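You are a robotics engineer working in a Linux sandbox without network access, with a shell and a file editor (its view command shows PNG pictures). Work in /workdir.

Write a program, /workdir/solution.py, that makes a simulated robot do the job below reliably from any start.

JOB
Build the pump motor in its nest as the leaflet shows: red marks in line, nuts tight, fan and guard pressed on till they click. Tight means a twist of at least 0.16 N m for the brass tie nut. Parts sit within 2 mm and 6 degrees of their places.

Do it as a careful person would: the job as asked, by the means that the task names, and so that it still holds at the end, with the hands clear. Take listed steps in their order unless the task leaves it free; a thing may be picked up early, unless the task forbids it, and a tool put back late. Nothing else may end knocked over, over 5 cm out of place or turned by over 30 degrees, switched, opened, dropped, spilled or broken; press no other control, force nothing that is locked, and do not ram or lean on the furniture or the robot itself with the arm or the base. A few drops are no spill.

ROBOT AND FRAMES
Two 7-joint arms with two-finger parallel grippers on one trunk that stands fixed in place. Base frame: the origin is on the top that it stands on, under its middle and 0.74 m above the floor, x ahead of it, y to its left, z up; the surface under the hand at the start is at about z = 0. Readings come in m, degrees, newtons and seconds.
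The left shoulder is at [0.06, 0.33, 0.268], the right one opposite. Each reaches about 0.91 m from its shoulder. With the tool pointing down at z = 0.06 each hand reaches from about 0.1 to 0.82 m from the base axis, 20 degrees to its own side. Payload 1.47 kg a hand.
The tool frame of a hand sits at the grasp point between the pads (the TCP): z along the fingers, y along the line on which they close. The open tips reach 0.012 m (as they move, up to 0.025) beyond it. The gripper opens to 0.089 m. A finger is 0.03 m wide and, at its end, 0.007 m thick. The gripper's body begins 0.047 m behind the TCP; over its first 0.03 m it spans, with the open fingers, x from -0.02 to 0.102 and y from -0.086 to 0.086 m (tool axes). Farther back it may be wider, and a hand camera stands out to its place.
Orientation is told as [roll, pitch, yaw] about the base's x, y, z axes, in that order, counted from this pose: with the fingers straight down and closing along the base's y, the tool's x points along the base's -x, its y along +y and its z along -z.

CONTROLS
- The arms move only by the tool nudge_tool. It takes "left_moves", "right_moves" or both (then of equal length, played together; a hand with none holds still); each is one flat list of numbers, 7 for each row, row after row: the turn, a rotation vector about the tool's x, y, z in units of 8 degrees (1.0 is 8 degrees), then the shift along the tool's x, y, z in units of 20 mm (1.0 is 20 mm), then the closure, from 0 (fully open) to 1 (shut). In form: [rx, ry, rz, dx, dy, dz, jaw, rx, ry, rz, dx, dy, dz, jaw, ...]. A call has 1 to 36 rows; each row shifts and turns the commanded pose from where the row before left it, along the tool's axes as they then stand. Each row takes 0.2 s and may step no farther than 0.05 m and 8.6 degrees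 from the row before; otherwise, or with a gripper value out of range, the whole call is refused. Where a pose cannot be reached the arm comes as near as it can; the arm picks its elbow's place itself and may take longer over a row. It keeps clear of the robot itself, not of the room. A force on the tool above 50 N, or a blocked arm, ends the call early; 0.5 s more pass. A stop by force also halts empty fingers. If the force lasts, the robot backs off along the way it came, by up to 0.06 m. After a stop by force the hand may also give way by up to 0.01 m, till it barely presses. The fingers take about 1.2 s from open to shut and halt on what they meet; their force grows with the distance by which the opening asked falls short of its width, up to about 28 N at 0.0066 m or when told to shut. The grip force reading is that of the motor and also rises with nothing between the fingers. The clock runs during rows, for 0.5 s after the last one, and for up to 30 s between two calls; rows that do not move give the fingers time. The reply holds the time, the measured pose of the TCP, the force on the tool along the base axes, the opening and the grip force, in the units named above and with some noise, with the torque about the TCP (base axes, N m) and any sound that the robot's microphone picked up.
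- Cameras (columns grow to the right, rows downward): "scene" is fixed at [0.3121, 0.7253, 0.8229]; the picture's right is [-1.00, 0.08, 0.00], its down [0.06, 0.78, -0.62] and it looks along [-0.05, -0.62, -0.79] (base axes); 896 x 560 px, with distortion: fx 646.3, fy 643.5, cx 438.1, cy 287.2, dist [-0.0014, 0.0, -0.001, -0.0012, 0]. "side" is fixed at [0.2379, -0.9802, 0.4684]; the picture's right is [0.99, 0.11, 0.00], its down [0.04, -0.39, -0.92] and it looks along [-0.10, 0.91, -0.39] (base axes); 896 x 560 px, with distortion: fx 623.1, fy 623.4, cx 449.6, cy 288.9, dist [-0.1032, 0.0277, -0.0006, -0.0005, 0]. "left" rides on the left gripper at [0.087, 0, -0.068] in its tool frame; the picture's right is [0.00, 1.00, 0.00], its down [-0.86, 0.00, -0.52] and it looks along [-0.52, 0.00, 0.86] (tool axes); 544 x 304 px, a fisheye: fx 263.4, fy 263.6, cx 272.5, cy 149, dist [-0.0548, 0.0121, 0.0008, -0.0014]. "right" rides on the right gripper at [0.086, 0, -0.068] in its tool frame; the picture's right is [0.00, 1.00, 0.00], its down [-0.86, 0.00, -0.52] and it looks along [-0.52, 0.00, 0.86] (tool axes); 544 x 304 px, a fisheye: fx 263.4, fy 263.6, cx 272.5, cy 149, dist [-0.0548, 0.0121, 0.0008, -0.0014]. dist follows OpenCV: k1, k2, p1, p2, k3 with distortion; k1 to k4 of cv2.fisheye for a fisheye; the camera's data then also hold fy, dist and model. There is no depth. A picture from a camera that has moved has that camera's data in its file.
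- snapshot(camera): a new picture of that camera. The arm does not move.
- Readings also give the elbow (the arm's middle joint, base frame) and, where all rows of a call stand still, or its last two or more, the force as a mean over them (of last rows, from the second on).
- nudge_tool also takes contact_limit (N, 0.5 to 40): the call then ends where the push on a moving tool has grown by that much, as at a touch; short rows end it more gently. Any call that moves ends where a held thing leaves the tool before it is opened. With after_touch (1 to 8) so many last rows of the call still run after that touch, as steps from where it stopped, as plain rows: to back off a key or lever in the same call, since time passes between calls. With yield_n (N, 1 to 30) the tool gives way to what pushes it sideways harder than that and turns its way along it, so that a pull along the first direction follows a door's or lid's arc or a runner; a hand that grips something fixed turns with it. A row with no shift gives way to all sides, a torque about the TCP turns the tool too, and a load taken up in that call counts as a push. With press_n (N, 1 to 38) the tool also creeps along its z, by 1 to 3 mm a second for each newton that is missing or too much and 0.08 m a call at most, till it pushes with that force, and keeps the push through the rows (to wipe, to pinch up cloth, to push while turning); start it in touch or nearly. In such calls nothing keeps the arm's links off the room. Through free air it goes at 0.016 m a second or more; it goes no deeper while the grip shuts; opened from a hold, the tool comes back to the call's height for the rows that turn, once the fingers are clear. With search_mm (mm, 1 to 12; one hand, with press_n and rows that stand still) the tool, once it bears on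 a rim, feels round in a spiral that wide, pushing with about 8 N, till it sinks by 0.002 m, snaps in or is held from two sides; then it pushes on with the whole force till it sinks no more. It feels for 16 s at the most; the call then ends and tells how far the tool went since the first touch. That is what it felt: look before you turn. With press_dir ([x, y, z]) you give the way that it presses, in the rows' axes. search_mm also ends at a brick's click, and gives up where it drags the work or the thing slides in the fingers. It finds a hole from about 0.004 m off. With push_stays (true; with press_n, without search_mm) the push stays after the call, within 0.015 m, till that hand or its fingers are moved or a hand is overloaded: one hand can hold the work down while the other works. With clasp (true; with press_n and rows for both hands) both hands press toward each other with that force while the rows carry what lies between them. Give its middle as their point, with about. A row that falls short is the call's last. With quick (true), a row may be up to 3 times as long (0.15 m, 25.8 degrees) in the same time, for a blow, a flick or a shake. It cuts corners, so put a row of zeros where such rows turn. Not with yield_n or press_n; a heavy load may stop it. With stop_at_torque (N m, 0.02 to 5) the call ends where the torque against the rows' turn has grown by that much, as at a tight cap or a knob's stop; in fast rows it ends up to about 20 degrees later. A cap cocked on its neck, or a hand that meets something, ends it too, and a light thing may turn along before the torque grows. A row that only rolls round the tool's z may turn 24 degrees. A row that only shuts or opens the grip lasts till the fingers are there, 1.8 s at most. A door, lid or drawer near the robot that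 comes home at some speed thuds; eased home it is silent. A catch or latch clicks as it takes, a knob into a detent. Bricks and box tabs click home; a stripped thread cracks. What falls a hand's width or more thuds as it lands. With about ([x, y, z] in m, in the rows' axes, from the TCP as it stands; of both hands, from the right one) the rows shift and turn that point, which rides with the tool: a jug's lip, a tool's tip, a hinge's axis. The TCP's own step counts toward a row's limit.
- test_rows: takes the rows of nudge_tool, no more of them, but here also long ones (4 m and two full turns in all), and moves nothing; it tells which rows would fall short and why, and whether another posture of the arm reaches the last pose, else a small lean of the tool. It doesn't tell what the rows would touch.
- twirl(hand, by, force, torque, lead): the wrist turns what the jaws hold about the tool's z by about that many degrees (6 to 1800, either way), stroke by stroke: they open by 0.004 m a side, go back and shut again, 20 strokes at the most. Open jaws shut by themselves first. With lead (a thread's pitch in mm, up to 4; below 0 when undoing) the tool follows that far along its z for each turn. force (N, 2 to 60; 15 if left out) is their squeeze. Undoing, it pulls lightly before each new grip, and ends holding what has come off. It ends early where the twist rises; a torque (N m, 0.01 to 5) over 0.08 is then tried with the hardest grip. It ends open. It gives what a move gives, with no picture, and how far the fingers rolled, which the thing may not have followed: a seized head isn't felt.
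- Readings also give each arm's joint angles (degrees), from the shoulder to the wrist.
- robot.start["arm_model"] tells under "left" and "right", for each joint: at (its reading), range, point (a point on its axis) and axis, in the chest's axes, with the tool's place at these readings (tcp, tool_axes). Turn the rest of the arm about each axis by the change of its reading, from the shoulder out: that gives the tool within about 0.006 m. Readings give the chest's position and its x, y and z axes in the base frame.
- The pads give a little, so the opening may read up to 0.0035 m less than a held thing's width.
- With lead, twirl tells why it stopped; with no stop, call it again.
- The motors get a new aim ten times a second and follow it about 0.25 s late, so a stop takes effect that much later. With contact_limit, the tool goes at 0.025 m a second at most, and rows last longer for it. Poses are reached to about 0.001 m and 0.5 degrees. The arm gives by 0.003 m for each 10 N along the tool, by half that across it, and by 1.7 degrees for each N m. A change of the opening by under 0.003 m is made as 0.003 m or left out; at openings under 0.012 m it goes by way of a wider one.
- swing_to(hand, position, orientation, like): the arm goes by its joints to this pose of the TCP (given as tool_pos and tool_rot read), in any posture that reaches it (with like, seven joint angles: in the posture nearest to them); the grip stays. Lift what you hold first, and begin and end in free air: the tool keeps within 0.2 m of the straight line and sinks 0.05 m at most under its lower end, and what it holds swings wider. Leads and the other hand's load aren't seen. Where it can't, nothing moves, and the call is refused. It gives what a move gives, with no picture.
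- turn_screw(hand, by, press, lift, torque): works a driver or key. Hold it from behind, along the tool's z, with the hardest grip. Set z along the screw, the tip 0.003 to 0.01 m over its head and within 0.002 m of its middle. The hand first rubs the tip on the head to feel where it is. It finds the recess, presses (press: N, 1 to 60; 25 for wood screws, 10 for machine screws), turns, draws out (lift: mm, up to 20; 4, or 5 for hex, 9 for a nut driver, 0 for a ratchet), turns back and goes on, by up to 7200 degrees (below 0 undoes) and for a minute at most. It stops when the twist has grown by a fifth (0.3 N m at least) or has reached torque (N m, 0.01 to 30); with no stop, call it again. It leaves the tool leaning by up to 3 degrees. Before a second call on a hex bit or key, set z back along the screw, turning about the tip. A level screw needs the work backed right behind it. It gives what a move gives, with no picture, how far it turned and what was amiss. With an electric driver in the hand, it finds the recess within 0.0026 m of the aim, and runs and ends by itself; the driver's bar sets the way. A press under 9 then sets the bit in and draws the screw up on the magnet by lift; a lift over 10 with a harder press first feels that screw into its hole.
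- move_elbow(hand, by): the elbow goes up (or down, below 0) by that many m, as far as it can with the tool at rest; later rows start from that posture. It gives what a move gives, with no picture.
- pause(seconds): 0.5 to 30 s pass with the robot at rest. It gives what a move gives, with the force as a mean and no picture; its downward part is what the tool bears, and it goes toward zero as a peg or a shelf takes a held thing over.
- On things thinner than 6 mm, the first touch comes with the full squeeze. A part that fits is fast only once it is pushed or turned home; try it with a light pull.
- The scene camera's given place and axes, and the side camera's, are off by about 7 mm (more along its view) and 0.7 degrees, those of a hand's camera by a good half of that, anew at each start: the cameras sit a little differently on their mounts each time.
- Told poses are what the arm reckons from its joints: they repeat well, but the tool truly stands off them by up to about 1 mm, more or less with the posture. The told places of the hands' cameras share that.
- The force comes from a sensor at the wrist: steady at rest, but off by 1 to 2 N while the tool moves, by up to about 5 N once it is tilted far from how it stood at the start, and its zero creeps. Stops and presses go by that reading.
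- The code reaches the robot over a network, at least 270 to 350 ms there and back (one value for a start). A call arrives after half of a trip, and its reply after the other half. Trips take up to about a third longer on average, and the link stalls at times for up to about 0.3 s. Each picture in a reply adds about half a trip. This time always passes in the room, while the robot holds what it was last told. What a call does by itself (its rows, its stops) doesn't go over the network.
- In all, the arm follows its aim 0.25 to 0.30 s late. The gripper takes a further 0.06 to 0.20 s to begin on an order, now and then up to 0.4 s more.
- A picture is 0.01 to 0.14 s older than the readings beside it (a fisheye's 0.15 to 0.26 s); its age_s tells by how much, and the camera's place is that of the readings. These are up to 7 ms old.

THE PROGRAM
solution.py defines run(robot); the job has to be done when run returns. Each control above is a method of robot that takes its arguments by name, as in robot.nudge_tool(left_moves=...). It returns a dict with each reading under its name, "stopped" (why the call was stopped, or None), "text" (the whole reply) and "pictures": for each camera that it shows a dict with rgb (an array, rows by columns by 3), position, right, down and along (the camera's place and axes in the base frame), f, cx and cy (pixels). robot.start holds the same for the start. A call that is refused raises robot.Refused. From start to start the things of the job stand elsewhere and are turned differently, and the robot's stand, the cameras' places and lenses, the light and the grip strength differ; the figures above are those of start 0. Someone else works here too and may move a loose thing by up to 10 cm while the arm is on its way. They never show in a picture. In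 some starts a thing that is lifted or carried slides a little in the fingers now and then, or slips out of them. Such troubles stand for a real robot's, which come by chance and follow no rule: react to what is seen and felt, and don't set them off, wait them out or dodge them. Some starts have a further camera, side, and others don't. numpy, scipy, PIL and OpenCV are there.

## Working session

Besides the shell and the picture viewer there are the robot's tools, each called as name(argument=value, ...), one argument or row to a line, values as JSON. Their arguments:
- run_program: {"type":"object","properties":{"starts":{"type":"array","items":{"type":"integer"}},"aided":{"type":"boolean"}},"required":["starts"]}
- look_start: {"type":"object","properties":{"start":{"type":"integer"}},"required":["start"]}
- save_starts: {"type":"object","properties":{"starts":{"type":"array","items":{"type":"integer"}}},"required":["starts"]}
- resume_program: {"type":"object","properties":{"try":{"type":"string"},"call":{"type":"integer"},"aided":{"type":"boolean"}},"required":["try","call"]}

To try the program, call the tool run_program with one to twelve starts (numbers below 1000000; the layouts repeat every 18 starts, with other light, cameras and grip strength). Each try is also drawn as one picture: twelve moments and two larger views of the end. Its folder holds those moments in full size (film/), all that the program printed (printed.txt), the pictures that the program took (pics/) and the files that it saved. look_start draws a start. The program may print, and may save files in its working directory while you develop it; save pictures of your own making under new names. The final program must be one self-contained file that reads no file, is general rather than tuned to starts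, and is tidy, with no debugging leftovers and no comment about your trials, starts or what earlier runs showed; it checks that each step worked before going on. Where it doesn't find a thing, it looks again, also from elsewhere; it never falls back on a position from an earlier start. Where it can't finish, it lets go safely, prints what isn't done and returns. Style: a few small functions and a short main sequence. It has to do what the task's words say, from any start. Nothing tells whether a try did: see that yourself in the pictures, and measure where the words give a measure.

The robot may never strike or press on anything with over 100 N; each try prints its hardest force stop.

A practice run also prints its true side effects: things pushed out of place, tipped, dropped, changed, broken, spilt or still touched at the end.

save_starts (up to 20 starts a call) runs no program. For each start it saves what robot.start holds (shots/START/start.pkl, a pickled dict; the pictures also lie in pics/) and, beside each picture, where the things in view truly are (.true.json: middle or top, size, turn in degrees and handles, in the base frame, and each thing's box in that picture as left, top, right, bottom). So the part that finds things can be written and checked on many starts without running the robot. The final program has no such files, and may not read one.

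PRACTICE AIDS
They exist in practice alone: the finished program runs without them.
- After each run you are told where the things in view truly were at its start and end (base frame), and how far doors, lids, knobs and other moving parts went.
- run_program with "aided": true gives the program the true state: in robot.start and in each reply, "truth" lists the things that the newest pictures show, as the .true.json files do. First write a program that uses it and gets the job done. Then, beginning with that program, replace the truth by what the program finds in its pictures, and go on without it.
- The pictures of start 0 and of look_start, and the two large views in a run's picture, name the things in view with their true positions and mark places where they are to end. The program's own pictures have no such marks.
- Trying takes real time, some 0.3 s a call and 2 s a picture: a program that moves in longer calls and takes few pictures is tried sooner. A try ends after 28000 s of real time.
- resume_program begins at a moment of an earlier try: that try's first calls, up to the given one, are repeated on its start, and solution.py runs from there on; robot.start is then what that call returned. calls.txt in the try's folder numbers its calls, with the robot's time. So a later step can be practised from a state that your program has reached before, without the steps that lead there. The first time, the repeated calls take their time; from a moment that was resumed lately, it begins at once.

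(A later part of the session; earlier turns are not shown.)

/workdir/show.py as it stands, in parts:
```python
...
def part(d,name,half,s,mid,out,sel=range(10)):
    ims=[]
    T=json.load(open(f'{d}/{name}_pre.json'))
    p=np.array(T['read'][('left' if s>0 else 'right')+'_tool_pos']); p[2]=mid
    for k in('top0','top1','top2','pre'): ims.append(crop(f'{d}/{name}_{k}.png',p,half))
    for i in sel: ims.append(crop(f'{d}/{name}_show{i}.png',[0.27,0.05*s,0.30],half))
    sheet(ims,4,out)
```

run_program(
  starts=[6],
  aided=true,
)

```text
start 6: the program ran to its end; ended at 61 s after 43 calls; force stops 0; side effects: none; picture: runs/008_start6/film.png
truly, at the start (base frame, m): end shield middle [0.386, -0.185, 0.039], turned 148.0 degrees; black-sealed bearing middle [0.193, 0.216, 0.004], turned -19.0 degrees; black-sealed bearing middle [0.137, 0.006, 0.004], turned 131.0 degrees; small stator middle [0.229, 0.062, 0.023], turned -173.0 degrees; small rotor middle [0.288, -0.266, 0.053], turned -180.0 degrees; brass spacer middle [0.301, 0.306, 0.008], turned 55.0 degrees; flanged crankcase middle [0.029, -0.155, 0.023], turned 73.0 degrees; weighted eccentric middle [0.204, -0.44, 0.008], turned -85.0 degrees; red-sealed bearing middle [0.146, -0.223, 0.004], turned -26.0 degrees; piston rod middle [0.301, -0.371, 0.01], turned -7.0 degrees; blue collar middle [0.223, -0.309, 0.005], turned -65.0 degrees; brass tie nut middle [0.234, -0.597, 0.007], turned -121.0 degrees; brass tie nut middle [0.449, -0.296, 0.007], turned -75.0 degrees; white fan middle [0.319, 0.155, 0.007], turned -73.0 degrees; four-legged guard middle [0.443, 0.329, 0.033], turned -122.0 degrees; pump motor leaflet middle [0.595, -0.046, 0.133], turned -82.0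 degrees
truly, at the end (base frame, m): end shield middle [0.386, -0.185, 0.039], turned 148.0 degrees; black-sealed bearing middle [0.193, 0.216, 0.004], turned -19.0 degrees; black-sealed bearing middle [0.137, 0.006, 0.004], turned 131.0 degrees; small stator middle [0.229, 0.062, 0.023], turned -173.0 degrees; small rotor middle [0.288, -0.266, 0.053], turned -180.0 degrees; brass spacer middle [0.301, 0.306, 0.008], turned 55.0 degrees; flanged crankcase middle [0.029, -0.155, 0.023], turned 73.0 degrees; weighted eccentric middle [0.204, -0.44, 0.008], turned -85.0 degrees; red-sealed bearing middle [0.146, -0.223, 0.004], turned -26.0 degrees; piston rod middle [0.301, -0.371, 0.01], turned -7.0 degrees; blue collar middle [0.223, -0.309, 0.005], turned -65.0 degrees; brass tie nut middle [0.234, -0.597, 0.007], turned -121.0 degrees; brass tie nut middle [0.449, -0.296, 0.007], turned -75.0 degrees; white fan middle [0.319, 0.155, 0.007], turned -73.0 degrees; four-legged guard middle [0.443, 0.329, 0.033], turned -122.0 degrees; pump motor leaflet middle [0.595, -0.046, 0.133], turned -82.0 degrees
0.0, 0.5]
zero 40.1 [-0.2 -0.1  0.1] [ 0.  -0.1 -0.2] [49.1, -8.0, 8.3, 141.2, 1.5, 46.6, 57.0] [0.2, 0.1, 0.2]
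yaw-60 43.1 [-0.2 -0.3  0. ] [-0.14  0.03 -0.1 ] [52.3, -7.8, 5.0, 141.2, 1.1, 46.6, -2.6] [0.0, 0.2, -0.1]
up 44.5 [-0.4  0.7  0.5] [-0.14  0.03 -0.  ] [52.0, -12.1, 5.1, 138.0, 1.5, 53.9, -2.9] [0.3, 0.2, 0.0]
cl0.5 45.8 [-0.4  0.5 14.6] [-0.14  0.03 -0.  ] [52.0, -11.9, 5.2, 138.0, 1.5, 53.8, -2.9] [0.2, 0.2, -0.2]
stopped in row 2 (left hand): the force on the tool changed by as much as was asked; the commanded pose now lies on the row's line, as far along as the tool got
up 46.8 [-0.3  0.3 -0.6] [-0.14  0.03 -0.  ] [51.9, -13.2, 5.2, 136.6, 1.5, 56.4, -3.0] [0.2, 0.0, -0.5]
cl1 48.9 [ 0.5 -0.6 -0.3] [-0.05  0.09  0.  ] [51.8, -11.7, 5.4, 137.8, 1.5, 53.8, -2.9] [0.2, 0.2, -0.3]
up 50.0 [-0.1 -0.1 -0.5] [-0.14  0.03 -0.  ] [51.7, -13.0, 5.4, 136.5, 1.6, 56.4, -3.0] [-0.1, -0.2, -0.1]
cl1.5 52.0 [ 0.2 -0.5 -0.5] [-0.05  0.09  0.  ] [51.6, -11.8, 5.6, 137.9, 1.5, 53.8, -3.0] [0.2, -0.1, 0.0]
up 53.0 [-0.1  0.  -0.5] [-0.14  0.03 -0.  ] [51.5, -13.1, 5.6, 136.5, 1.6, 56.4, -3.0] [0.1, -0.1, -0.3]
cl2 55.1 [ 0.5 -0.9 -0.8] [-0.05  0.09  0.  ] [51.4, -11.7, 5.8, 137.8, 1.6, 53.8, -3.0] [0.4, 0.6, -0.2]
up 56.1 [ 0.2 -0.4  0. ] [-0.14  0.03 -0.  ] [51.3, -13.1, 5.8, 136.5, 1.7, 56.5, -3.1] [0.1, 0.1, 0.1]
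side 57.7 [ 0.2  0.4 -0.2] [-0.24  0.21 -0.  ] [42.3, -14.0, -5.9, 137.3, -1.4, 56.7, -21.8] [0.4, 0.4, -0.1]
zero 59.2 [-0.2 -0.1 -0.2] [-0.14  0.03 -0.  ] [42.3, -14.0, -5.7, 137.3, -1.5, 56.6, -21.5] [0.2, -0.1, -0.2]
side 61.3 [ 0.1 -0.3 -0.3] [-0.14  0.03 -0.  ] [50.0, -13.1, 7.1, 136.5, 2.0, 56.5, -3.4] [0.4, 0.3, -0.2]
clock: 61.3
left_tool_pos: [0.2701, 0.0014, 0.1943]
left_tool_rot: [0.1, 0.1, 120.9]
left_wrist_force: [0.4, 0.3, -0.2]
left_mean force: [0.09, 0.03, 0.08]
left_moment: [-0.05, 0.05, 0.0]
left_finger_gap: 0.044
left_gripper_force: 0.2
left_joint angles: [50.0, -13.1, 7.1, 136.5, 2.0, 56.5, -3.4]
left_elbow: [0.045, 0.3381, 0.5649]
right_tool_pos: [0.1501, -0.6, 0.3502]
right_tool_rot: [-0.1, 0.1, 109.9]
right_wrist_force: [0.4, -0.2, -0.2]
right_mean force: [0.45, 0.08, -0.13]
right_moment: [0.04, 0.07, -0.01]
right_finger_gap: 0.0888
right_gripper_force: 0.1
right_joint angles: [-69.1, -37.6, -1.7, 129.7, -0.9, 87.7, -0.3]
right_elbow: [0.0099, -0.202, 0.5321]
left joints allow a turn about the tool's z of: [180.0, -180.0]
chest position: [-0.0002, 0.0, 0.2681]
chest axes: [[1.0, 0.0, 0.0], [0.0, 1.0, 0.0], [0.0, 0.0, 1.0]]
```

```bash
cd /workdir; head -48 runs/008_start6/printed.txt | cut -c1-150
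```

```text
swing 7.3 [-0.2 -0.1  0. ] [-0.09 -0.05  0.2 ] [56.0, -17.1, 1.4, 122.6, 0.4, 74.4, -2.7] [0.3, 0.0, -0.3]
pause 8.7 [ 0.2 -0.1 -0.1] [0.  0.  0.1] [55.9, -17.0, 1.4, 122.5, 0.4, 74.5, -2.8] [0.0, 0.1, 0.0]
zero 10.3 [ 0.2 -0.1 -0.1] [-0.09 -0.05  0.1 ] [55.9, -17.0, 1.4, 122.5, 0.4, 74.4, -2.8] [0.1, 0.1, -0.6]
down 11.9 [ 0.2 -0.1 -0.4] [-0.05  0.09  0.1 ] [54.9, -10.7, 2.5, 138.6, 0.7, 52.1, -2.9] [0.1, 0.0, -0.1]
[ 0.0002  0.0003 -0.0006]
pause 13.7 [ 0.2 -0.2  0. ] [-0.09 -0.05  0.1 ] [54.9, -10.7, 2.5, 138.6, 0.7, 52.1, -2.9] [0.2, 0.2, 0.1]
[ 0.0001  0.0003 -0.0004]
x+0.2 15.2 [ 0.  -0.2  0. ] [-0.09 -0.05  0.1 ] [54.9, -10.7, 2.5, 138.6, 0.7, 52.1, -2.9] [-0.2, 0.1, 0.1]
x+0.2 16.3 [-0.2 -0.2  0. ] [-0.09 -0.05  0.1 ] [54.9, -10.7, 2.5, 138.6, 0.7, 52.1, -2.9] [-0.1, 0.2, 0.2]
x+0.2 17.3 [ 0.4 -0.3 -0.3] [0.  0.  0.1] [54.9, -10.6, 2.5, 138.5, 0.6, 52.1, -3.0] [0.3, 0.5, 0.5]
x+0.2 18.4 [ 0.2 -0.4 -0.2] [-0.09 -0.05  0.1 ] [54.9, -10.6, 2.5, 138.5, 0.6, 52.1, -3.0] [0.3, 0.1, 0.1]
x+0.2 19.5 [ 0.  -0.4 -0.2] [-0.09 -0.05  0.1 ] [54.9, -10.6, 2.5, 138.5, 0.6, 52.1, -3.0] [0.1, 0.3, 0.0]
x+0.2 20.7 [-0.2 -0.4 -0.2] [-0.09 -0.05  0.1 ] [54.9, -10.6, 2.5, 138.5, 0.6, 52.1, -3.0] [0.2, 0.0, 0.1]
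x-0.2 21.7 [ 0.  -0.4 -0.2] [-0.09 -0.05  0.1 ] [54.9, -10.6, 2.5, 138.5, 0.6, 52.1, -3.0] [0.2, 0.4, 0.2]
x-0.2 22.7 [ 0.2 -0.4 -0.2] [-0.09 -0.05  0.1 ] [54.9, -10.6, 2.5, 138.5, 0.6, 52.1, -3.0] [0.1, 0.2, 0.4]
x-0.2 23.8 [ 0.4 -0.4 -0.2] [-0.09 -0.05  0.1 ] [54.9, -10.6, 2.5, 138.5, 0.6, 52.1, -3.0] [0.3, 0.2, 0.1]
x-0.2 24.9 [ 0.6 -0.4 -0.2] [-0.09 -0.05  0.1 ] [54.9, -10.6, 2.5, 138.5, 0.6, 52.1, -3.0] [0.4, 0.2, 0.1]
y+0.3 25.9 [-0.5 -0.4  0. ] [-0.09 -0.05  0.1 ] [54.9, -10.8, 2.6, 138.6, 0.7, 52.1, -2.9] [0.2, 0.3, 0.2]
y+0.3 27.1 [-0.1  0.1 -0.3] [-0.09 -0.05  0.1 ] [54.8, -10.9, 2.5, 138.7, 0.7, 52.1, -3.0] [0.0, 0.2, -0.1]
y+0.3 28.1 [-0.1 -0.2 -0.4] [-0.09 -0.05  0.1 ] [54.8, -10.9, 2.5, 138.7, 0.7, 52.1, -3.0] [0.0, 0.2, -0.1]
y+0.3 29.2 [-0.1 -0.5 -0.4] [-0.09 -0.05  0.1 ] [54.8, -10.9, 2.5, 138.7, 0.7, 52.1, -3.0] [0.3, 0.1, -0.1]
z-10 30.6 [-0.1  0.3 -0.4] [0.  0.  0.1] [54.8, -10.0, 2.6, 139.7, 0.6, 50.3, -3.0] [0.4, 0.1, -0.1]
z-10 32.0 [-0.2  0.   0.2] [0.  0.  0.1] [54.7, -9.0, 2.7, 140.4, 0.6, 48.6, -3.0] [0.2, 0.0, 0.2]
z-10 33.5 [-0.3  0.   0.3] [0.  0.  0.1] [54.6, -7.9, 2.8, 141.2, 0.6, 46.7, -3.0] [0.4, 0.1, 0.1]
yaw.3 34.5 [-0.3 -0.1  0.5] [-0.09 -0.05 -0.2 ] [54.6, -7.9, 2.8, 141.2, 0.6, 46.7, -3.0] [0.3, -0.1, 0.0]
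yaw.3 35.6 [-0.3 -0.1  0.5] [-0.09 -0.05  0.  ] [54.6, -7.9, 2.8, 141.2, 0.6, 46.7, -2.5] [0.3, 0.0, 0.1]
yaw.3 36.6 [-0.3 -0.1  0.5] [-0.09 -0.05 -0.3 ] [54.6, -7.9, 2.8, 141.2, 0.6, 46.7, -2.5] [0.1, 0.1, 0.1]
yaw60 39.1 [-0.2 -0.1  0.2] [ 0.  -0.1  0. ] [49.0, -8.0, 8.4, 141.2, 1.5, 46.6, 57.2] [0.4, 0.0, 0.5]
zero 40.1 [-0.2 -0.1  0.1] [ 0.  -0.1 -0.2] [49.1, -8.0, 8.3, 141.2, 1.5, 46.6, 57.0] [0.2, 0.1, 0.2]
yaw-60 43.1 [-0.2 -0.3  0. ] [-0.14  0.03 -0.1 ] [52.3, -7.8, 5.0, 141.2, 1.1, 46.6, -2.6] [0.0, 0.2, -0.1]
up 44.5 [-0.4  0.7  0.5] [-0.14  0.03 -0.  ] [52.0, -12.1, 5.1, 138.0, 1.5, 53.9, -2.9] [0.3, 0.2, 0.0]
cl0.5 45.8 [-0.4  0.5 14.6] [-0.14  0.03 -0.  ] [52.0, -11.9, 5.2, 138.0, 1.5, 53.8, -2.9] [0.2, 0.2, -0.2]
stopped in row 2 (left hand): the force on the tool changed by as much as was asked; the commanded pose now lies on the row's line, as far along as th
up 46.8 [-0.3  0.3 -0.6] [-0.14  0.03 -0.  ] [51.9, -13.2, 5.2, 136.6, 1.5, 56.4, -3.0] [0.2, 0.0, -0.5]
cl1 48.9 [ 0.5 -0.6 -0.3] [-0.05  0.09  0.  ] [51.8, -11.7, 5.4, 137.8, 1.5, 53.8, -2.9] [0.2, 0.2, -0.3]
up 50.0 [-0.1 -0.1 -0.5] [-0.14  0.03 -0.  ] [51.7, -13.0, 5.4, 136.5, 1.6, 56.4, -3.0] [-0.1, -0.2, -0.1]
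cl1.5 52.0 [ 0.2 -0.5 -0.5] [-0.05  0.09  0.  ] [51.6, -11.8, 5.6, 137.9, 1.5, 53.8, -3.0] [0.2, -0.1, 0.0]
up 53.0 [-0.1  0.  -0.5] [-0.14  0.03 -0.  ] [51.5, -13.1, 5.6, 136.5, 1.6, 56.4, -3.0] [0.1, -0.1, -0.3]
cl2 55.1 [ 0.5 -0.9 -0.8] [-0.05  0.09  0.  ] [51.4, -11.7, 5.8, 137.8, 1.6, 53.8, -3.0] [0.4, 0.6, -0.2]
up 56.1 [ 0.2 -0.4  0. ] [-0.14  0.03 -0.  ] [51.3, -13.1, 5.8, 136.5, 1.7, 56.5, -3.1] [0.1, 0.1, 0.1]
side 57.7 [ 0.2  0.4 -0.2] [-0.24  0.21 -0.  ] [42.3, -14.0, -5.9, 137.3, -1.4, 56.7, -21.8] [0.4, 0.4, -0.1]
zero 59.2 [-0.2 -0.1 -0.2] [-0.14  0.03 -0.  ] [42.3, -14.0, -5.7, 137.3, -1.5, 56.6, -21.5] [0.2, -0.1, -0.2]
side 61.3 [ 0.1 -0.3 -0.3] [-0.14  0.03 -0.  ] [50.0, -13.1, 7.1, 136.5, 2.0, 56.5, -3.4] [0.4, 0.3, -0.2]
clock: 61.3
left_tool_pos: [0.2701, 0.0014, 0.1943]
left_tool_rot: [0.1, 0.1, 120.9]
left_wrist_force: [0.4, 0.3, -0.2]
left_mean force: [0.09, 0.03, 0.08]
```

```bash
cd /workdir; ls; cat xl.py; cat devlib.py; cat show.py; ls runs
```

```text
__pycache__
devlib.py
pics
runs
shots
show.py
solution.py
start0
v
xl.py
import numpy as np, time, os, pickle, json
from scipy.spatial.transform import Rotation as Rot
from PIL import Image
np.set_printoptions(precision=4,suppress=True,linewidth=160)
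R0=np.diag([-1.,1,-1])
RC=np.array([[0,1,0],[-0.856,0,-0.517],[-0.517,0,0.856]]).T
PC=np.array([0.087,0,-0.068])
def Rz(d): return Rot.from_euler('z',d,degrees=True).as_matrix()
def Ry(d): return Rot.from_euler('y',d,degrees=True).as_matrix()
def Rx(d): return Rot.from_euler('x',d,degrees=True).as_matrix()
def down(yaw,pitch=0): return Rz(yaw)@Ry(pitch)@R0
def pose(r,h):
    return np.array(r[h+'_tool_pos']), Rot.from_euler('xyz',r[h+'_tool_rot'],degrees=True).as_matrix()@R0
def rows_to(p0,Ra,p1,Rb,jaw,step=0.04,dang=7.5):
    rv=Rot.from_matrix(Ra.T@Rb).as_rotvec()
    n=max(1,int(np.ceil(max(np.linalg.norm(p1-p0)/step,np.degrees(np.linalg.norm(rv))/dang))))
    out=[];R=Ra
    for i in range(n):
        out+=list(np.degrees(rv)/n/8)+list(R.T@(p1-p0)/n/0.02)+[jaw]
        R=R@Rot.from_rotvec(rv/n).as_matrix()
    return [float(x) for x in out]
class X:
    def __init__(s,robot):
        s.robot=robot; s.r=robot.start; s.jaw={'left':0.,'right':0.}; s.truth=robot.start.get('truth')
    def pose(s,h): return pose(s.r,h)
    def go(s,h,p=None,R=None,jaw=None,step=0.04,still=0,**kw):
        p0,Ra=s.pose(h)
        if jaw is not None: s.jaw[h]=jaw
        p=p0 if p is None else np.array(p,float); R=Ra if R is None else R
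        rows=rows_to(p0,Ra,p,R,s.jaw[h],step)+[0,0,0,0,0,0,s.jaw[h]]*still
        for i in range(0,len(rows),252):
            s.r=s.robot.nudge_tool(**{h+'_moves':rows[i:i+252]},**kw)
        q,Q=s.pose(h)
        e=np.linalg.norm(q-p)
        if s.r['stopped'] or e>0.003: print('  go',h,p,'->',q,str(s.r['stopped'])[:60],s.r[h+'_wrist_force'],[l[-110:] for l in s.r['text'].split('\n') if 'reach' in l or 'leant' in l or 'sound' in l or 'click' in l])
        return s.r
    def swing(s,h,p,R,like=None):
        e=Rot.from_matrix(R@R0).as_euler('xyz',degrees=True)
        kw={} if like is None else {'like':[float(a) for a in like]}
        s.r=s.robot.swing_to(hand=h,position=[float(a) for a in p],orientation=[float(a) for a in e],**kw)
        return s.r
    def snap(s,c,name=None):
        r=s.robot.snapshot(camera=c); pic=r['pictures'][c]
        if 'truth' in r: s.truth=r['truth']
        if name:
            os.makedirs('my',exist_ok=True)
            Image.fromarray(pic['rgb']).save(f'my/{name}.png')
            d={k:(v.tolist() if hasattr(v,'tolist') else v) for k,v in pic.items() if k!='rgb'}
            d['read']={k:v for k,v in s.r.items() if k not in('pictures','text','arm_model','truth')}; d['truth']=r.get('truth')
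            json.dump(d,open(f'my/{name}.json','w'))
        return pic
    def thing(s,name,k=0):
        T=s.truth['things'] if isinstance(s.truth,dict) else s.truth
        return [t for t in T if name in t['name']][k]
SH={'left':np.array([0.06,0.33,0.268]),'right':np.array([0.06,-0.33,0.268])}
def wrap(a): return (a+180)%360-180
def planar(h,p,yaw):
    d=np.array(p)-SH[h]; b=np.degrees(np.arctan2(d[1],d[0]))
    r=np.hypot(d[0],d[1])-0.076; z=d[2]+0.2467
    a1,a2=np.hypot(0.0525,0.293),np.hypot(0.0775,0.3425)
    c=np.clip((r*r+z*z-a1*a1-a2*a2)/(2*a1*a2),-1,1); e=np.arccos(c)
    t1=np.arctan2(r,z)-np.arctan2(a2*np.sin(e),a1+a2*np.cos(e))
    o1,o2=np.arctan2(0.0525,0.293),np.arctan2(-0.0775,0.3425)
    j2=np.degrees(t1-o1); j4=np.degrees(e+o1-o2)
    s=1 if h=='right' else -1
    return [s*b,j2,0,j4,0,180-j2-j4,s*wrap(180+b-yaw)]
def lookR(cam,target,upv=(0,0,1)):
    a=np.array(target,float)-cam; a/=np.linalg.norm(a)
    d=np.array(upv,float); d=d-a*(a@d); d/=np.linalg.norm(d)   # picture's down is this
    return np.stack([np.cross(d,a),d,a],1)@RC.T
def _to(s,h,p,yaw):
    return s.swing(h,p,down(yaw),np.clip(planar(h,p,yaw),-174,174))
X.to=_to
def tipz(g): return 0.0253-0.057+np.sqrt(0.057**2-(g/2-0.0085)**2)
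def jawof(g): return float(np.clip(1-g/0.089,0,1))
def bearing(h,p): d=np.array(p)-SH[h]; return np.degrees(np.arctan2(d[1],d[0]))
import numpy as np, cv2, json, glob, pickle
from PIL import Image
def load(path):
    d=json.load(open(path.replace('.png','.json')))
    for k in ('position','right','down','along','dist'): d[k]=np.array(d[k],float)
    d['rgb']=np.array(Image.open(path).convert('RGB'))
    return d
def proj(c,P):
    P=np.asarray(P,float)
    q=(P-c['position'])@np.stack([c['right'],c['down'],c['along']],1)
    x,y,z=q[...,0],q[...,1],q[...,2]; k=c['dist']
    if c['model']=='fisheye':
        r=np.hypot(x,y)+1e-12; t=np.arctan2(r,z); t2=t*t
        s=t*(1+t2*(k[0]+t2*(k[1]+t2*(k[2]+t2*k[3]))))/r
        return np.stack([c['f']*x*s+c['cx'],c['fy']*y*s+c['cy']],-1)
    x=x/z;y=y/z;r2=x*x+y*y;g=1+r2*(k[0]+r2*(k[1]+r2*k[4]))
    return np.stack([c['f']*(x*g+2*k[2]*x*y+k[3]*(r2+2*x*x))+c['cx'],c['fy']*(y*g+k[2]*(r2+2*y*y)+2*k[3]*x*y)+c['cy']],-1)
def plane(c,o,u,v,w,h,res,interp=cv2.INTER_CUBIC):
    a,b=np.meshgrid((np.arange(w)-(w-1)/2)*res,(np.arange(h)-(h-1)/2)*res)
    m=proj(c,np.array(o)+a[...,None]*np.array(u)+b[...,None]*np.array(v)).astype(np.float32)
    return cv2.remap(c['rgb'],m[...,0],m[...,1],interp)
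def sheet(ims,cols,out,scale=1):
    ims=[cv2.resize(i,None,fx=scale,fy=scale,interpolation=cv2.INTER_CUBIC) if scale!=1 else i for i in ims]
    h=max(i.shape[0] for i in ims); w=max(i.shape[1] for i in ims)
    S=np.zeros((h*((len(ims)+cols-1)//cols),w*cols,3),np.uint8)
    for n,i in enumerate(ims):
        if i.ndim==2: i=np.dstack([i]*3)
        S[n//cols*h:n//cols*h+i.shape[0],n%cols*w:n%cols*w+i.shape[1]]=i
    Image.fromarray(S).save(out)
import sys
from devlib import *
def crop(f,P,half,n=460,flip=False):
    c=load(f); a=np.array(P)-c['position']; a/=np.linalg.norm(a)
    r=c['right']-a*(a@c['right']); r/=np.linalg.norm(r); d=np.cross(a,r)
    im=plane(c,P,r,d,n,n,2*half/n,cv2.INTER_LANCZOS4).astype(float)
    return (255*(im/255)**0.65).astype(np.uint8)
def part(d,name,half,s,mid,out,sel=range(10)):
    ims=[]
    T=json.load(open(f'{d}/{name}_pre.json'))
    p=np.array(T['read'][('left' if s>0 else 'right')+'_tool_pos']); p[2]=mid
    for k in('top0','top1','top2','pre'): ims.append(crop(f'{d}/{name}_{k}.png',p,half))
    for i in sel: ims.append(crop(f'{d}/{name}_show{i}.png',[0.27,0.05*s,0.30],half))
    sheet(ims,4,out)
002_start2
003_start0
004_start0
004_start9
005_start0
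006_start12
006_start14
006_start15
006_start7
006_start8
006_start9
007_start17
007_start6
007_start7
007_start8
008_start6
```

View /workdir/start0/pics/000_scene.png

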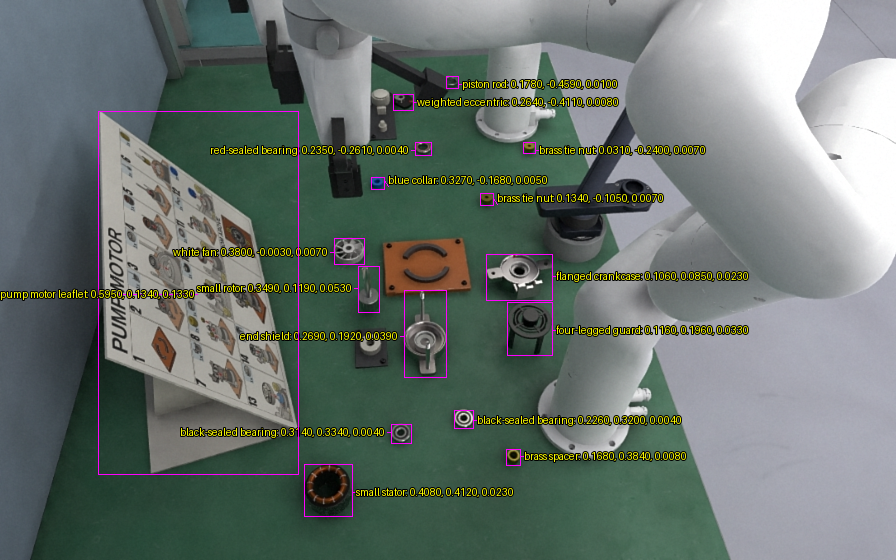

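```bash
cd /workdir; ls -la v | head -80; ls runs/006_start7/my | head -80; ls runs/004_start0 runs/004_start0/my runs/003_start0/my; cat shots/0/pics/000_scene.true.json | head -c 1500
```

```text
total 18140
drwxr-xr-x 2 agent agent    4096 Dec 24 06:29 .
drwxr-xr-x 8 agent agent    4096 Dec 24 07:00 ..
-rw-r--r-- 1 agent agent 2232735 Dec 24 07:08 a.png
-rw-r--r-- 1 agent agent 2952469 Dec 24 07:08 b.png
-rw-r--r-- 1 agent agent 1879477 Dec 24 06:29 c.png
-rw-r--r-- 1 agent agent 3754310 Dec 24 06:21 m0.png
-rw-r--r-- 1 agent agent 3998223 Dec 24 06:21 m1.png
-rw-r--r-- 1 agent agent 3735997 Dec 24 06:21 m2.png
black_held.json
black_held.png
black_pre.json
black_pre.png
black_show0.json
black_show0.png
black_show1.json
black_show1.png
black_show2.json
black_show2.png
black_show3.json
black_show3.png
black_show4.json
black_show4.png
black_show5.json
black_show5.png
black_show6.json
black_show6.png
black_show7.json
black_show7.png
black_show8.json
black_show8.png
black_show9.json
black_show9.png
black_top0.json
black_top0.png
black_top1.json
black_top1.png
black_top2.json
black_top2.png
shield_held.json
shield_held.png
shield_pre.json
shield_pre.png
shield_show0.json
shield_show0.png
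shield_show1.json
shield_show1.png
shield_show2.json
shield_show2.png
shield_show3.json
shield_show3.png
shield_show4.json
shield_show4.png
shield_show5.json
shield_show5.png
shield_show6.json
shield_show6.png
shield_show7.json
shield_show7.png
shield_show8.json
shield_show8.png
shield_show9.json
shield_show9.png
shield_top0.json
shield_top0.png
shield_top1.json
shield_top1.png
shield_top2.json
shield_top2.png
stator_held.json
stator_held.png
stator_pre.json
stator_pre.png
stator_show0.json
stator_show0.png
stator_show1.json
stator_show1.png
stator_show2.json
stator_show2.png
stator_show3.json
stator_show3.png
stator_show4.json
stator_show4.png
stator_show5.json
stator_show5.png
stator_show6.json
stator_show6.png
stator_show7.json
stator_show7.png
runs/004_start0:
calls.txt
film
film.png
my
pics
printed.txt
solution.py

runs/004_start0/my:
leaf_-0.03_-0.03.json
leaf_-0.03_-0.03.png
leaf_-0.03_-0.1.json
leaf_-0.03_-0.1.png
leaf_-0.03_-0.17.json
leaf_-0.03_-0.17.png
leaf_-0.03_0.04.json
leaf_-0.03_0.04.png
leaf_-0.03_0.11.json
leaf_-0.03_0.11.png
leaf_-0.03_0.17.json
leaf_-0.03_0.17.png
leaf_-0.11_-0.1.json
leaf_-0.11_-0.1.png
leaf_-0.11_-0.17.json
leaf_-0.11_-0.17.png
leaf_-0.11_0.02.json
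leaf_-0.11_0.02.png
leaf_-0.11_0.14.json
leaf_-0.11_0.14.png
leaf_0.07_-0.03.json
leaf_0.07_-0.03.png
leaf_0.07_-0.1.json
leaf_0.07_-0.1.png
leaf_0.07_-0.17.json
leaf_0.07_-0.17.png
leaf_0.07_0.04.json
leaf_0.07_0.04.png
leaf_0.07_0.11.json
leaf_0.07_0.11.png
leaf_0.07_0.17.json
leaf_0.07_0.17.png
{"time_s": 0.0, "things": [{"name": "end shield", "centre": [0.269, 0.192, 0.039], "size": [0.062, 0.106, 0.077], "yaw": -180.0, "tilt": 0, "foot_top_z": [0.0, 0.077], "box": [404, 290, 446, 377]}, {"name": "black-sealed bearing", "centre": [0.226, 0.32, 0.004], "size": [0.026, 0.026, 0.008], "yaw": -42.0, "tilt": 0, "foot_top_z": [0.0, 0.008], "box": [454, 410, 473, 428]}, {"name": "black-sealed bearing", "centre": [0.314, 0.334, 0.004], "size": [0.026, 0.026, 0.008], "yaw": 141.0, "tilt": 0, "foot_top_z": [0.0, 0.008], "box": [391, 424, 411, 443]}, {"name": "small stator", "centre": [0.408, 0.412, 0.023], "size": [0.056, 0.056, 0.046], "yaw": -8.0, "tilt": 0, "foot_top_z": [0.0, 0.046], "box": [304, 464, 352, 516]}, {"name": "small rotor", "centre": [0.349, 0.119, 0.053], "size": [0.032, 0.032, 0.105], "yaw": 116.0, "tilt": 0, "foot_top_z": [0.0, 0.105], "box": [358, 266, 379, 312]}, {"name": "brass spacer", "centre": [0.168, 0.384, 0.008], "size": [0.016, 0.016, 0.015], "yaw": -127.0, "tilt": 0, "foot_top_z": [0.0, 0.015], "box": [506, 449, 520, 465]}, {"name": "flanged crankcase", "centre": [0.106, 0.085, 0.023], "size": [0.08, 0.106, 0.045], "yaw": -82.0, "tilt": 0, "foot_top_z": [0.0, 0.045], "box": [486, 254, 552, 300]}, {"name": "weighted eccentric", "centre": [0.264, -0.411, 0.008], "size": [0.04, 0.044, 0.016], "yaw": 167.0, "tilt": 0, "foot_top_z": [0.0, 0.016], "box": [393, 94, 413, 110]}, {"name": "red-sealed bearing", "centre": [0.235, -0.261, 0.004], "size": [0ls: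 cannot access 'runs/003_start0/my': No such file or directory
```

```bash
cd /workdir; python -c "
from show import *
part('runs/006_start7/my','shield',0.07,1,0.02,'v/a.png',sel=[0,2,4,6])
part('runs/007_start7/my','crank',0.07,1,0.02,'v/b.png',sel=[0,2,4,6,7,8,9,1])
"; cat solution.py | head -60; cat runs/007_start7/solution.py
```

```text
import sys; sys.path.insert(0,'/workdir')
from xl import *
def run(robot):
    x=X(robot); h='left'
    x.to('right',[0.15,-0.6,0.35],110)
    P=np.array([0.27,0.0,0.3]); R=down(120)
    x.to(h,P,120)
    def rep(tag):
        p,Q=x.pose(h); print(tag,x.r['clock'],np.round((p-P)*1000,1),np.round(np.degrees(Rot.from_matrix(Q@R.T).as_rotvec()),2),x.r[h+'_joint angles'],x.r[h+'_wrist_force'])
    def mv(d,tag,yaw=0,still=0,step=0.04,**kw):
        nonlocal P,R
        P1=P+np.array(d)/1000; R1=Rz(yaw)@R
        x.r=robot.nudge_tool(left_moves=rows_to(P,R,P1,R1,0.5,step)+[0,0,0,0,0,0,0.5]*still,**kw); P,R=P1,R1; rep(tag)
        if x.r['stopped']: print(x.r['stopped'])
    rep('swing'); x.r=robot.pause(seconds=0.5); rep('pause')
    mv([0,0,0],'zero')
    mv([0,0,-130],'down'); print(x.snap(h)['position']-R@PC-P); x.r=robot.pause(seconds=0.5); rep('pause'); print(x.snap(h)['position']-R@PC-P)
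    for i in range(6): mv([0.2,0,0],'x+0.2')
    for i in range(4): mv([-0.2,0,0],'x-0.2')
    for i in range(4): mv([0,0.3,0],'y+0.3')
    for i in range(3): mv([0,0,-10],'z-10',step=0.005)
    for i in range(3): mv([0,0,0],'yaw.3',yaw=0.3)
    mv([0,0,0],'yaw60',yaw=60); mv([0,0,0],'zero'); mv([0,0,0],'yaw-60',yaw=-60,still=2)
    mv([0,0,40],'up')
    for cl in (0.5,1,1.5,2):
        mv([0,0,-15],'cl%s'%cl,step=0.003,contact_limit=cl); P=x.pose(h)[0] if x.r['stopped'] else P
        mv([0,0,15],'up')
    mv([100,100,0],'side'); mv([0,0,0],'zero',still=2); mv([-100,-100,0],'side',still=2)
    print(x.r['text'])
import sys; sys.path.insert(0,'/workdir')
from xl import *
# start: list of (name, index, hand, grip yaw offset from part yaw or None, width, tip height, height of middle)
JOBS={6:[('fan',0,'left',None,0.049,0.006,0.007),('guard',0,'left',None,0.018,0.058,0.035)],
      17:[('spacer',0,'left',None,0.016,0.007,0.007),('nut',0,'right',None,0.021,0.007,0.007)],
      7:[('crank',0,'right',90,0.08,0.018,0.02)],
      8:[('eccentric',0,'right',0,0.044,0.002,0.008)],
}
def run(robot):
    x=X(robot); n=int(os.getcwd().split('start')[-1]); T=list(x.truth)
    park={'left':[0.15,0.6,0.35],'right':[0.15,-0.6,0.35]}
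    for h in park: x.to(h,park[h],bearing(h,park[h])+180)
    for name,k,h,off,w,tz,mid in JOBS[n]:
        o='left' if h=='right' else 'right'
        t=[t for t in T if name in t['name']][k]; c=np.array(t['centre']); c[2]=0; top=t['foot_top_z'][1]
        b=bearing(h,c); yaw=b+180 if off is None else t['yaw']+off
        if abs(wrap(yaw-b-180))>90: yaw+=180
        print(name,c,yaw,t['yaw'])
        x.to(h,c+[0,0,0.3],yaw)
        for i,(dy,pitch) in enumerate([(0,15),(-70,15),(70,15)]):
            R=down(yaw+dy,pitch); cam=c+[0,0,max(top+0.125,0.2 if name=='spacer' else 0)]+Rz(yaw+dy)@[-0.005,0,0]
            x.go(h,cam-R@PC,R); x.snap(h,f'{name}_top{i}')
        x.go(h,c+[0,0,top+0.05],down(yaw),jaw=jawof(w+0.012),still=3); x.snap(h,f'{name}_pre')
        z=tz+tipz(w)
        x.go(h,c+[0,0,z],down(yaw),step=0.01,contact_limit=4)
        x.go(h,jaw=1,still=5); print(' grip',x.r[h+'_finger_gap'],x.r[h+'_gripper_force'],x.r[h+'_wrist_force'],x.r[h+'_tool_pos'])
        p0,Rg=x.pose(h)
        x.go(h,c+[0,0,0.3],still=3); x.snap(h,f'{name}_held'); print(' weight',x.r[h+'_wrist_force'],x.r[h+'_finger_gap'])
        s=1 if h=='left' else -1
        P=np.array([0.27,0.05*s,0.30]); dz=z-mid
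        x.to(h,P+[0,0,dz],-90*s)
        D=0.11 if t['size'][1]>0.06 or name=='rotor' else 0.08
        cam=P+[0,-s*D,0]; R=lookR(cam,P-[0,0,D*0.2],(0,0,-1))
        x.swing(o,cam-R@PC+[0,-0.12*s,0],R); x.go(o,cam-R@PC,R,contact_limit=4)
        for i,(dy,tilt) in enumerate([(0,0),(0,-20),(0,35),(0,60),(-45,35),(-90,35),(-90,0),(0,0),(45,0),(90,0)]):
            R=Rx(-s*tilt)@down(-90*s+dy)
            x.go(h,P-R@[0,0,dz],R); x.snap(o,f'{name}_show{i}')
        x.go(o,x.pose(o)[0]+[0,-0.12*s,0])
        x.to(o,park[o],bearing(o,park[o])+180)
        x.to(h,c+[0,0,0.3],yaw); x.go(h,p0+[0,0,0.01],Rg); x.go(h,p0,Rg); x.go(h,jaw=jawof(w+0.012),still=4); x.go(h,c+[0,0,0.3],jaw=jawof(w+0.012)); x.go(h,jaw=0)
        x.to(h,park[h],bearing(h,park[h])+180)
```

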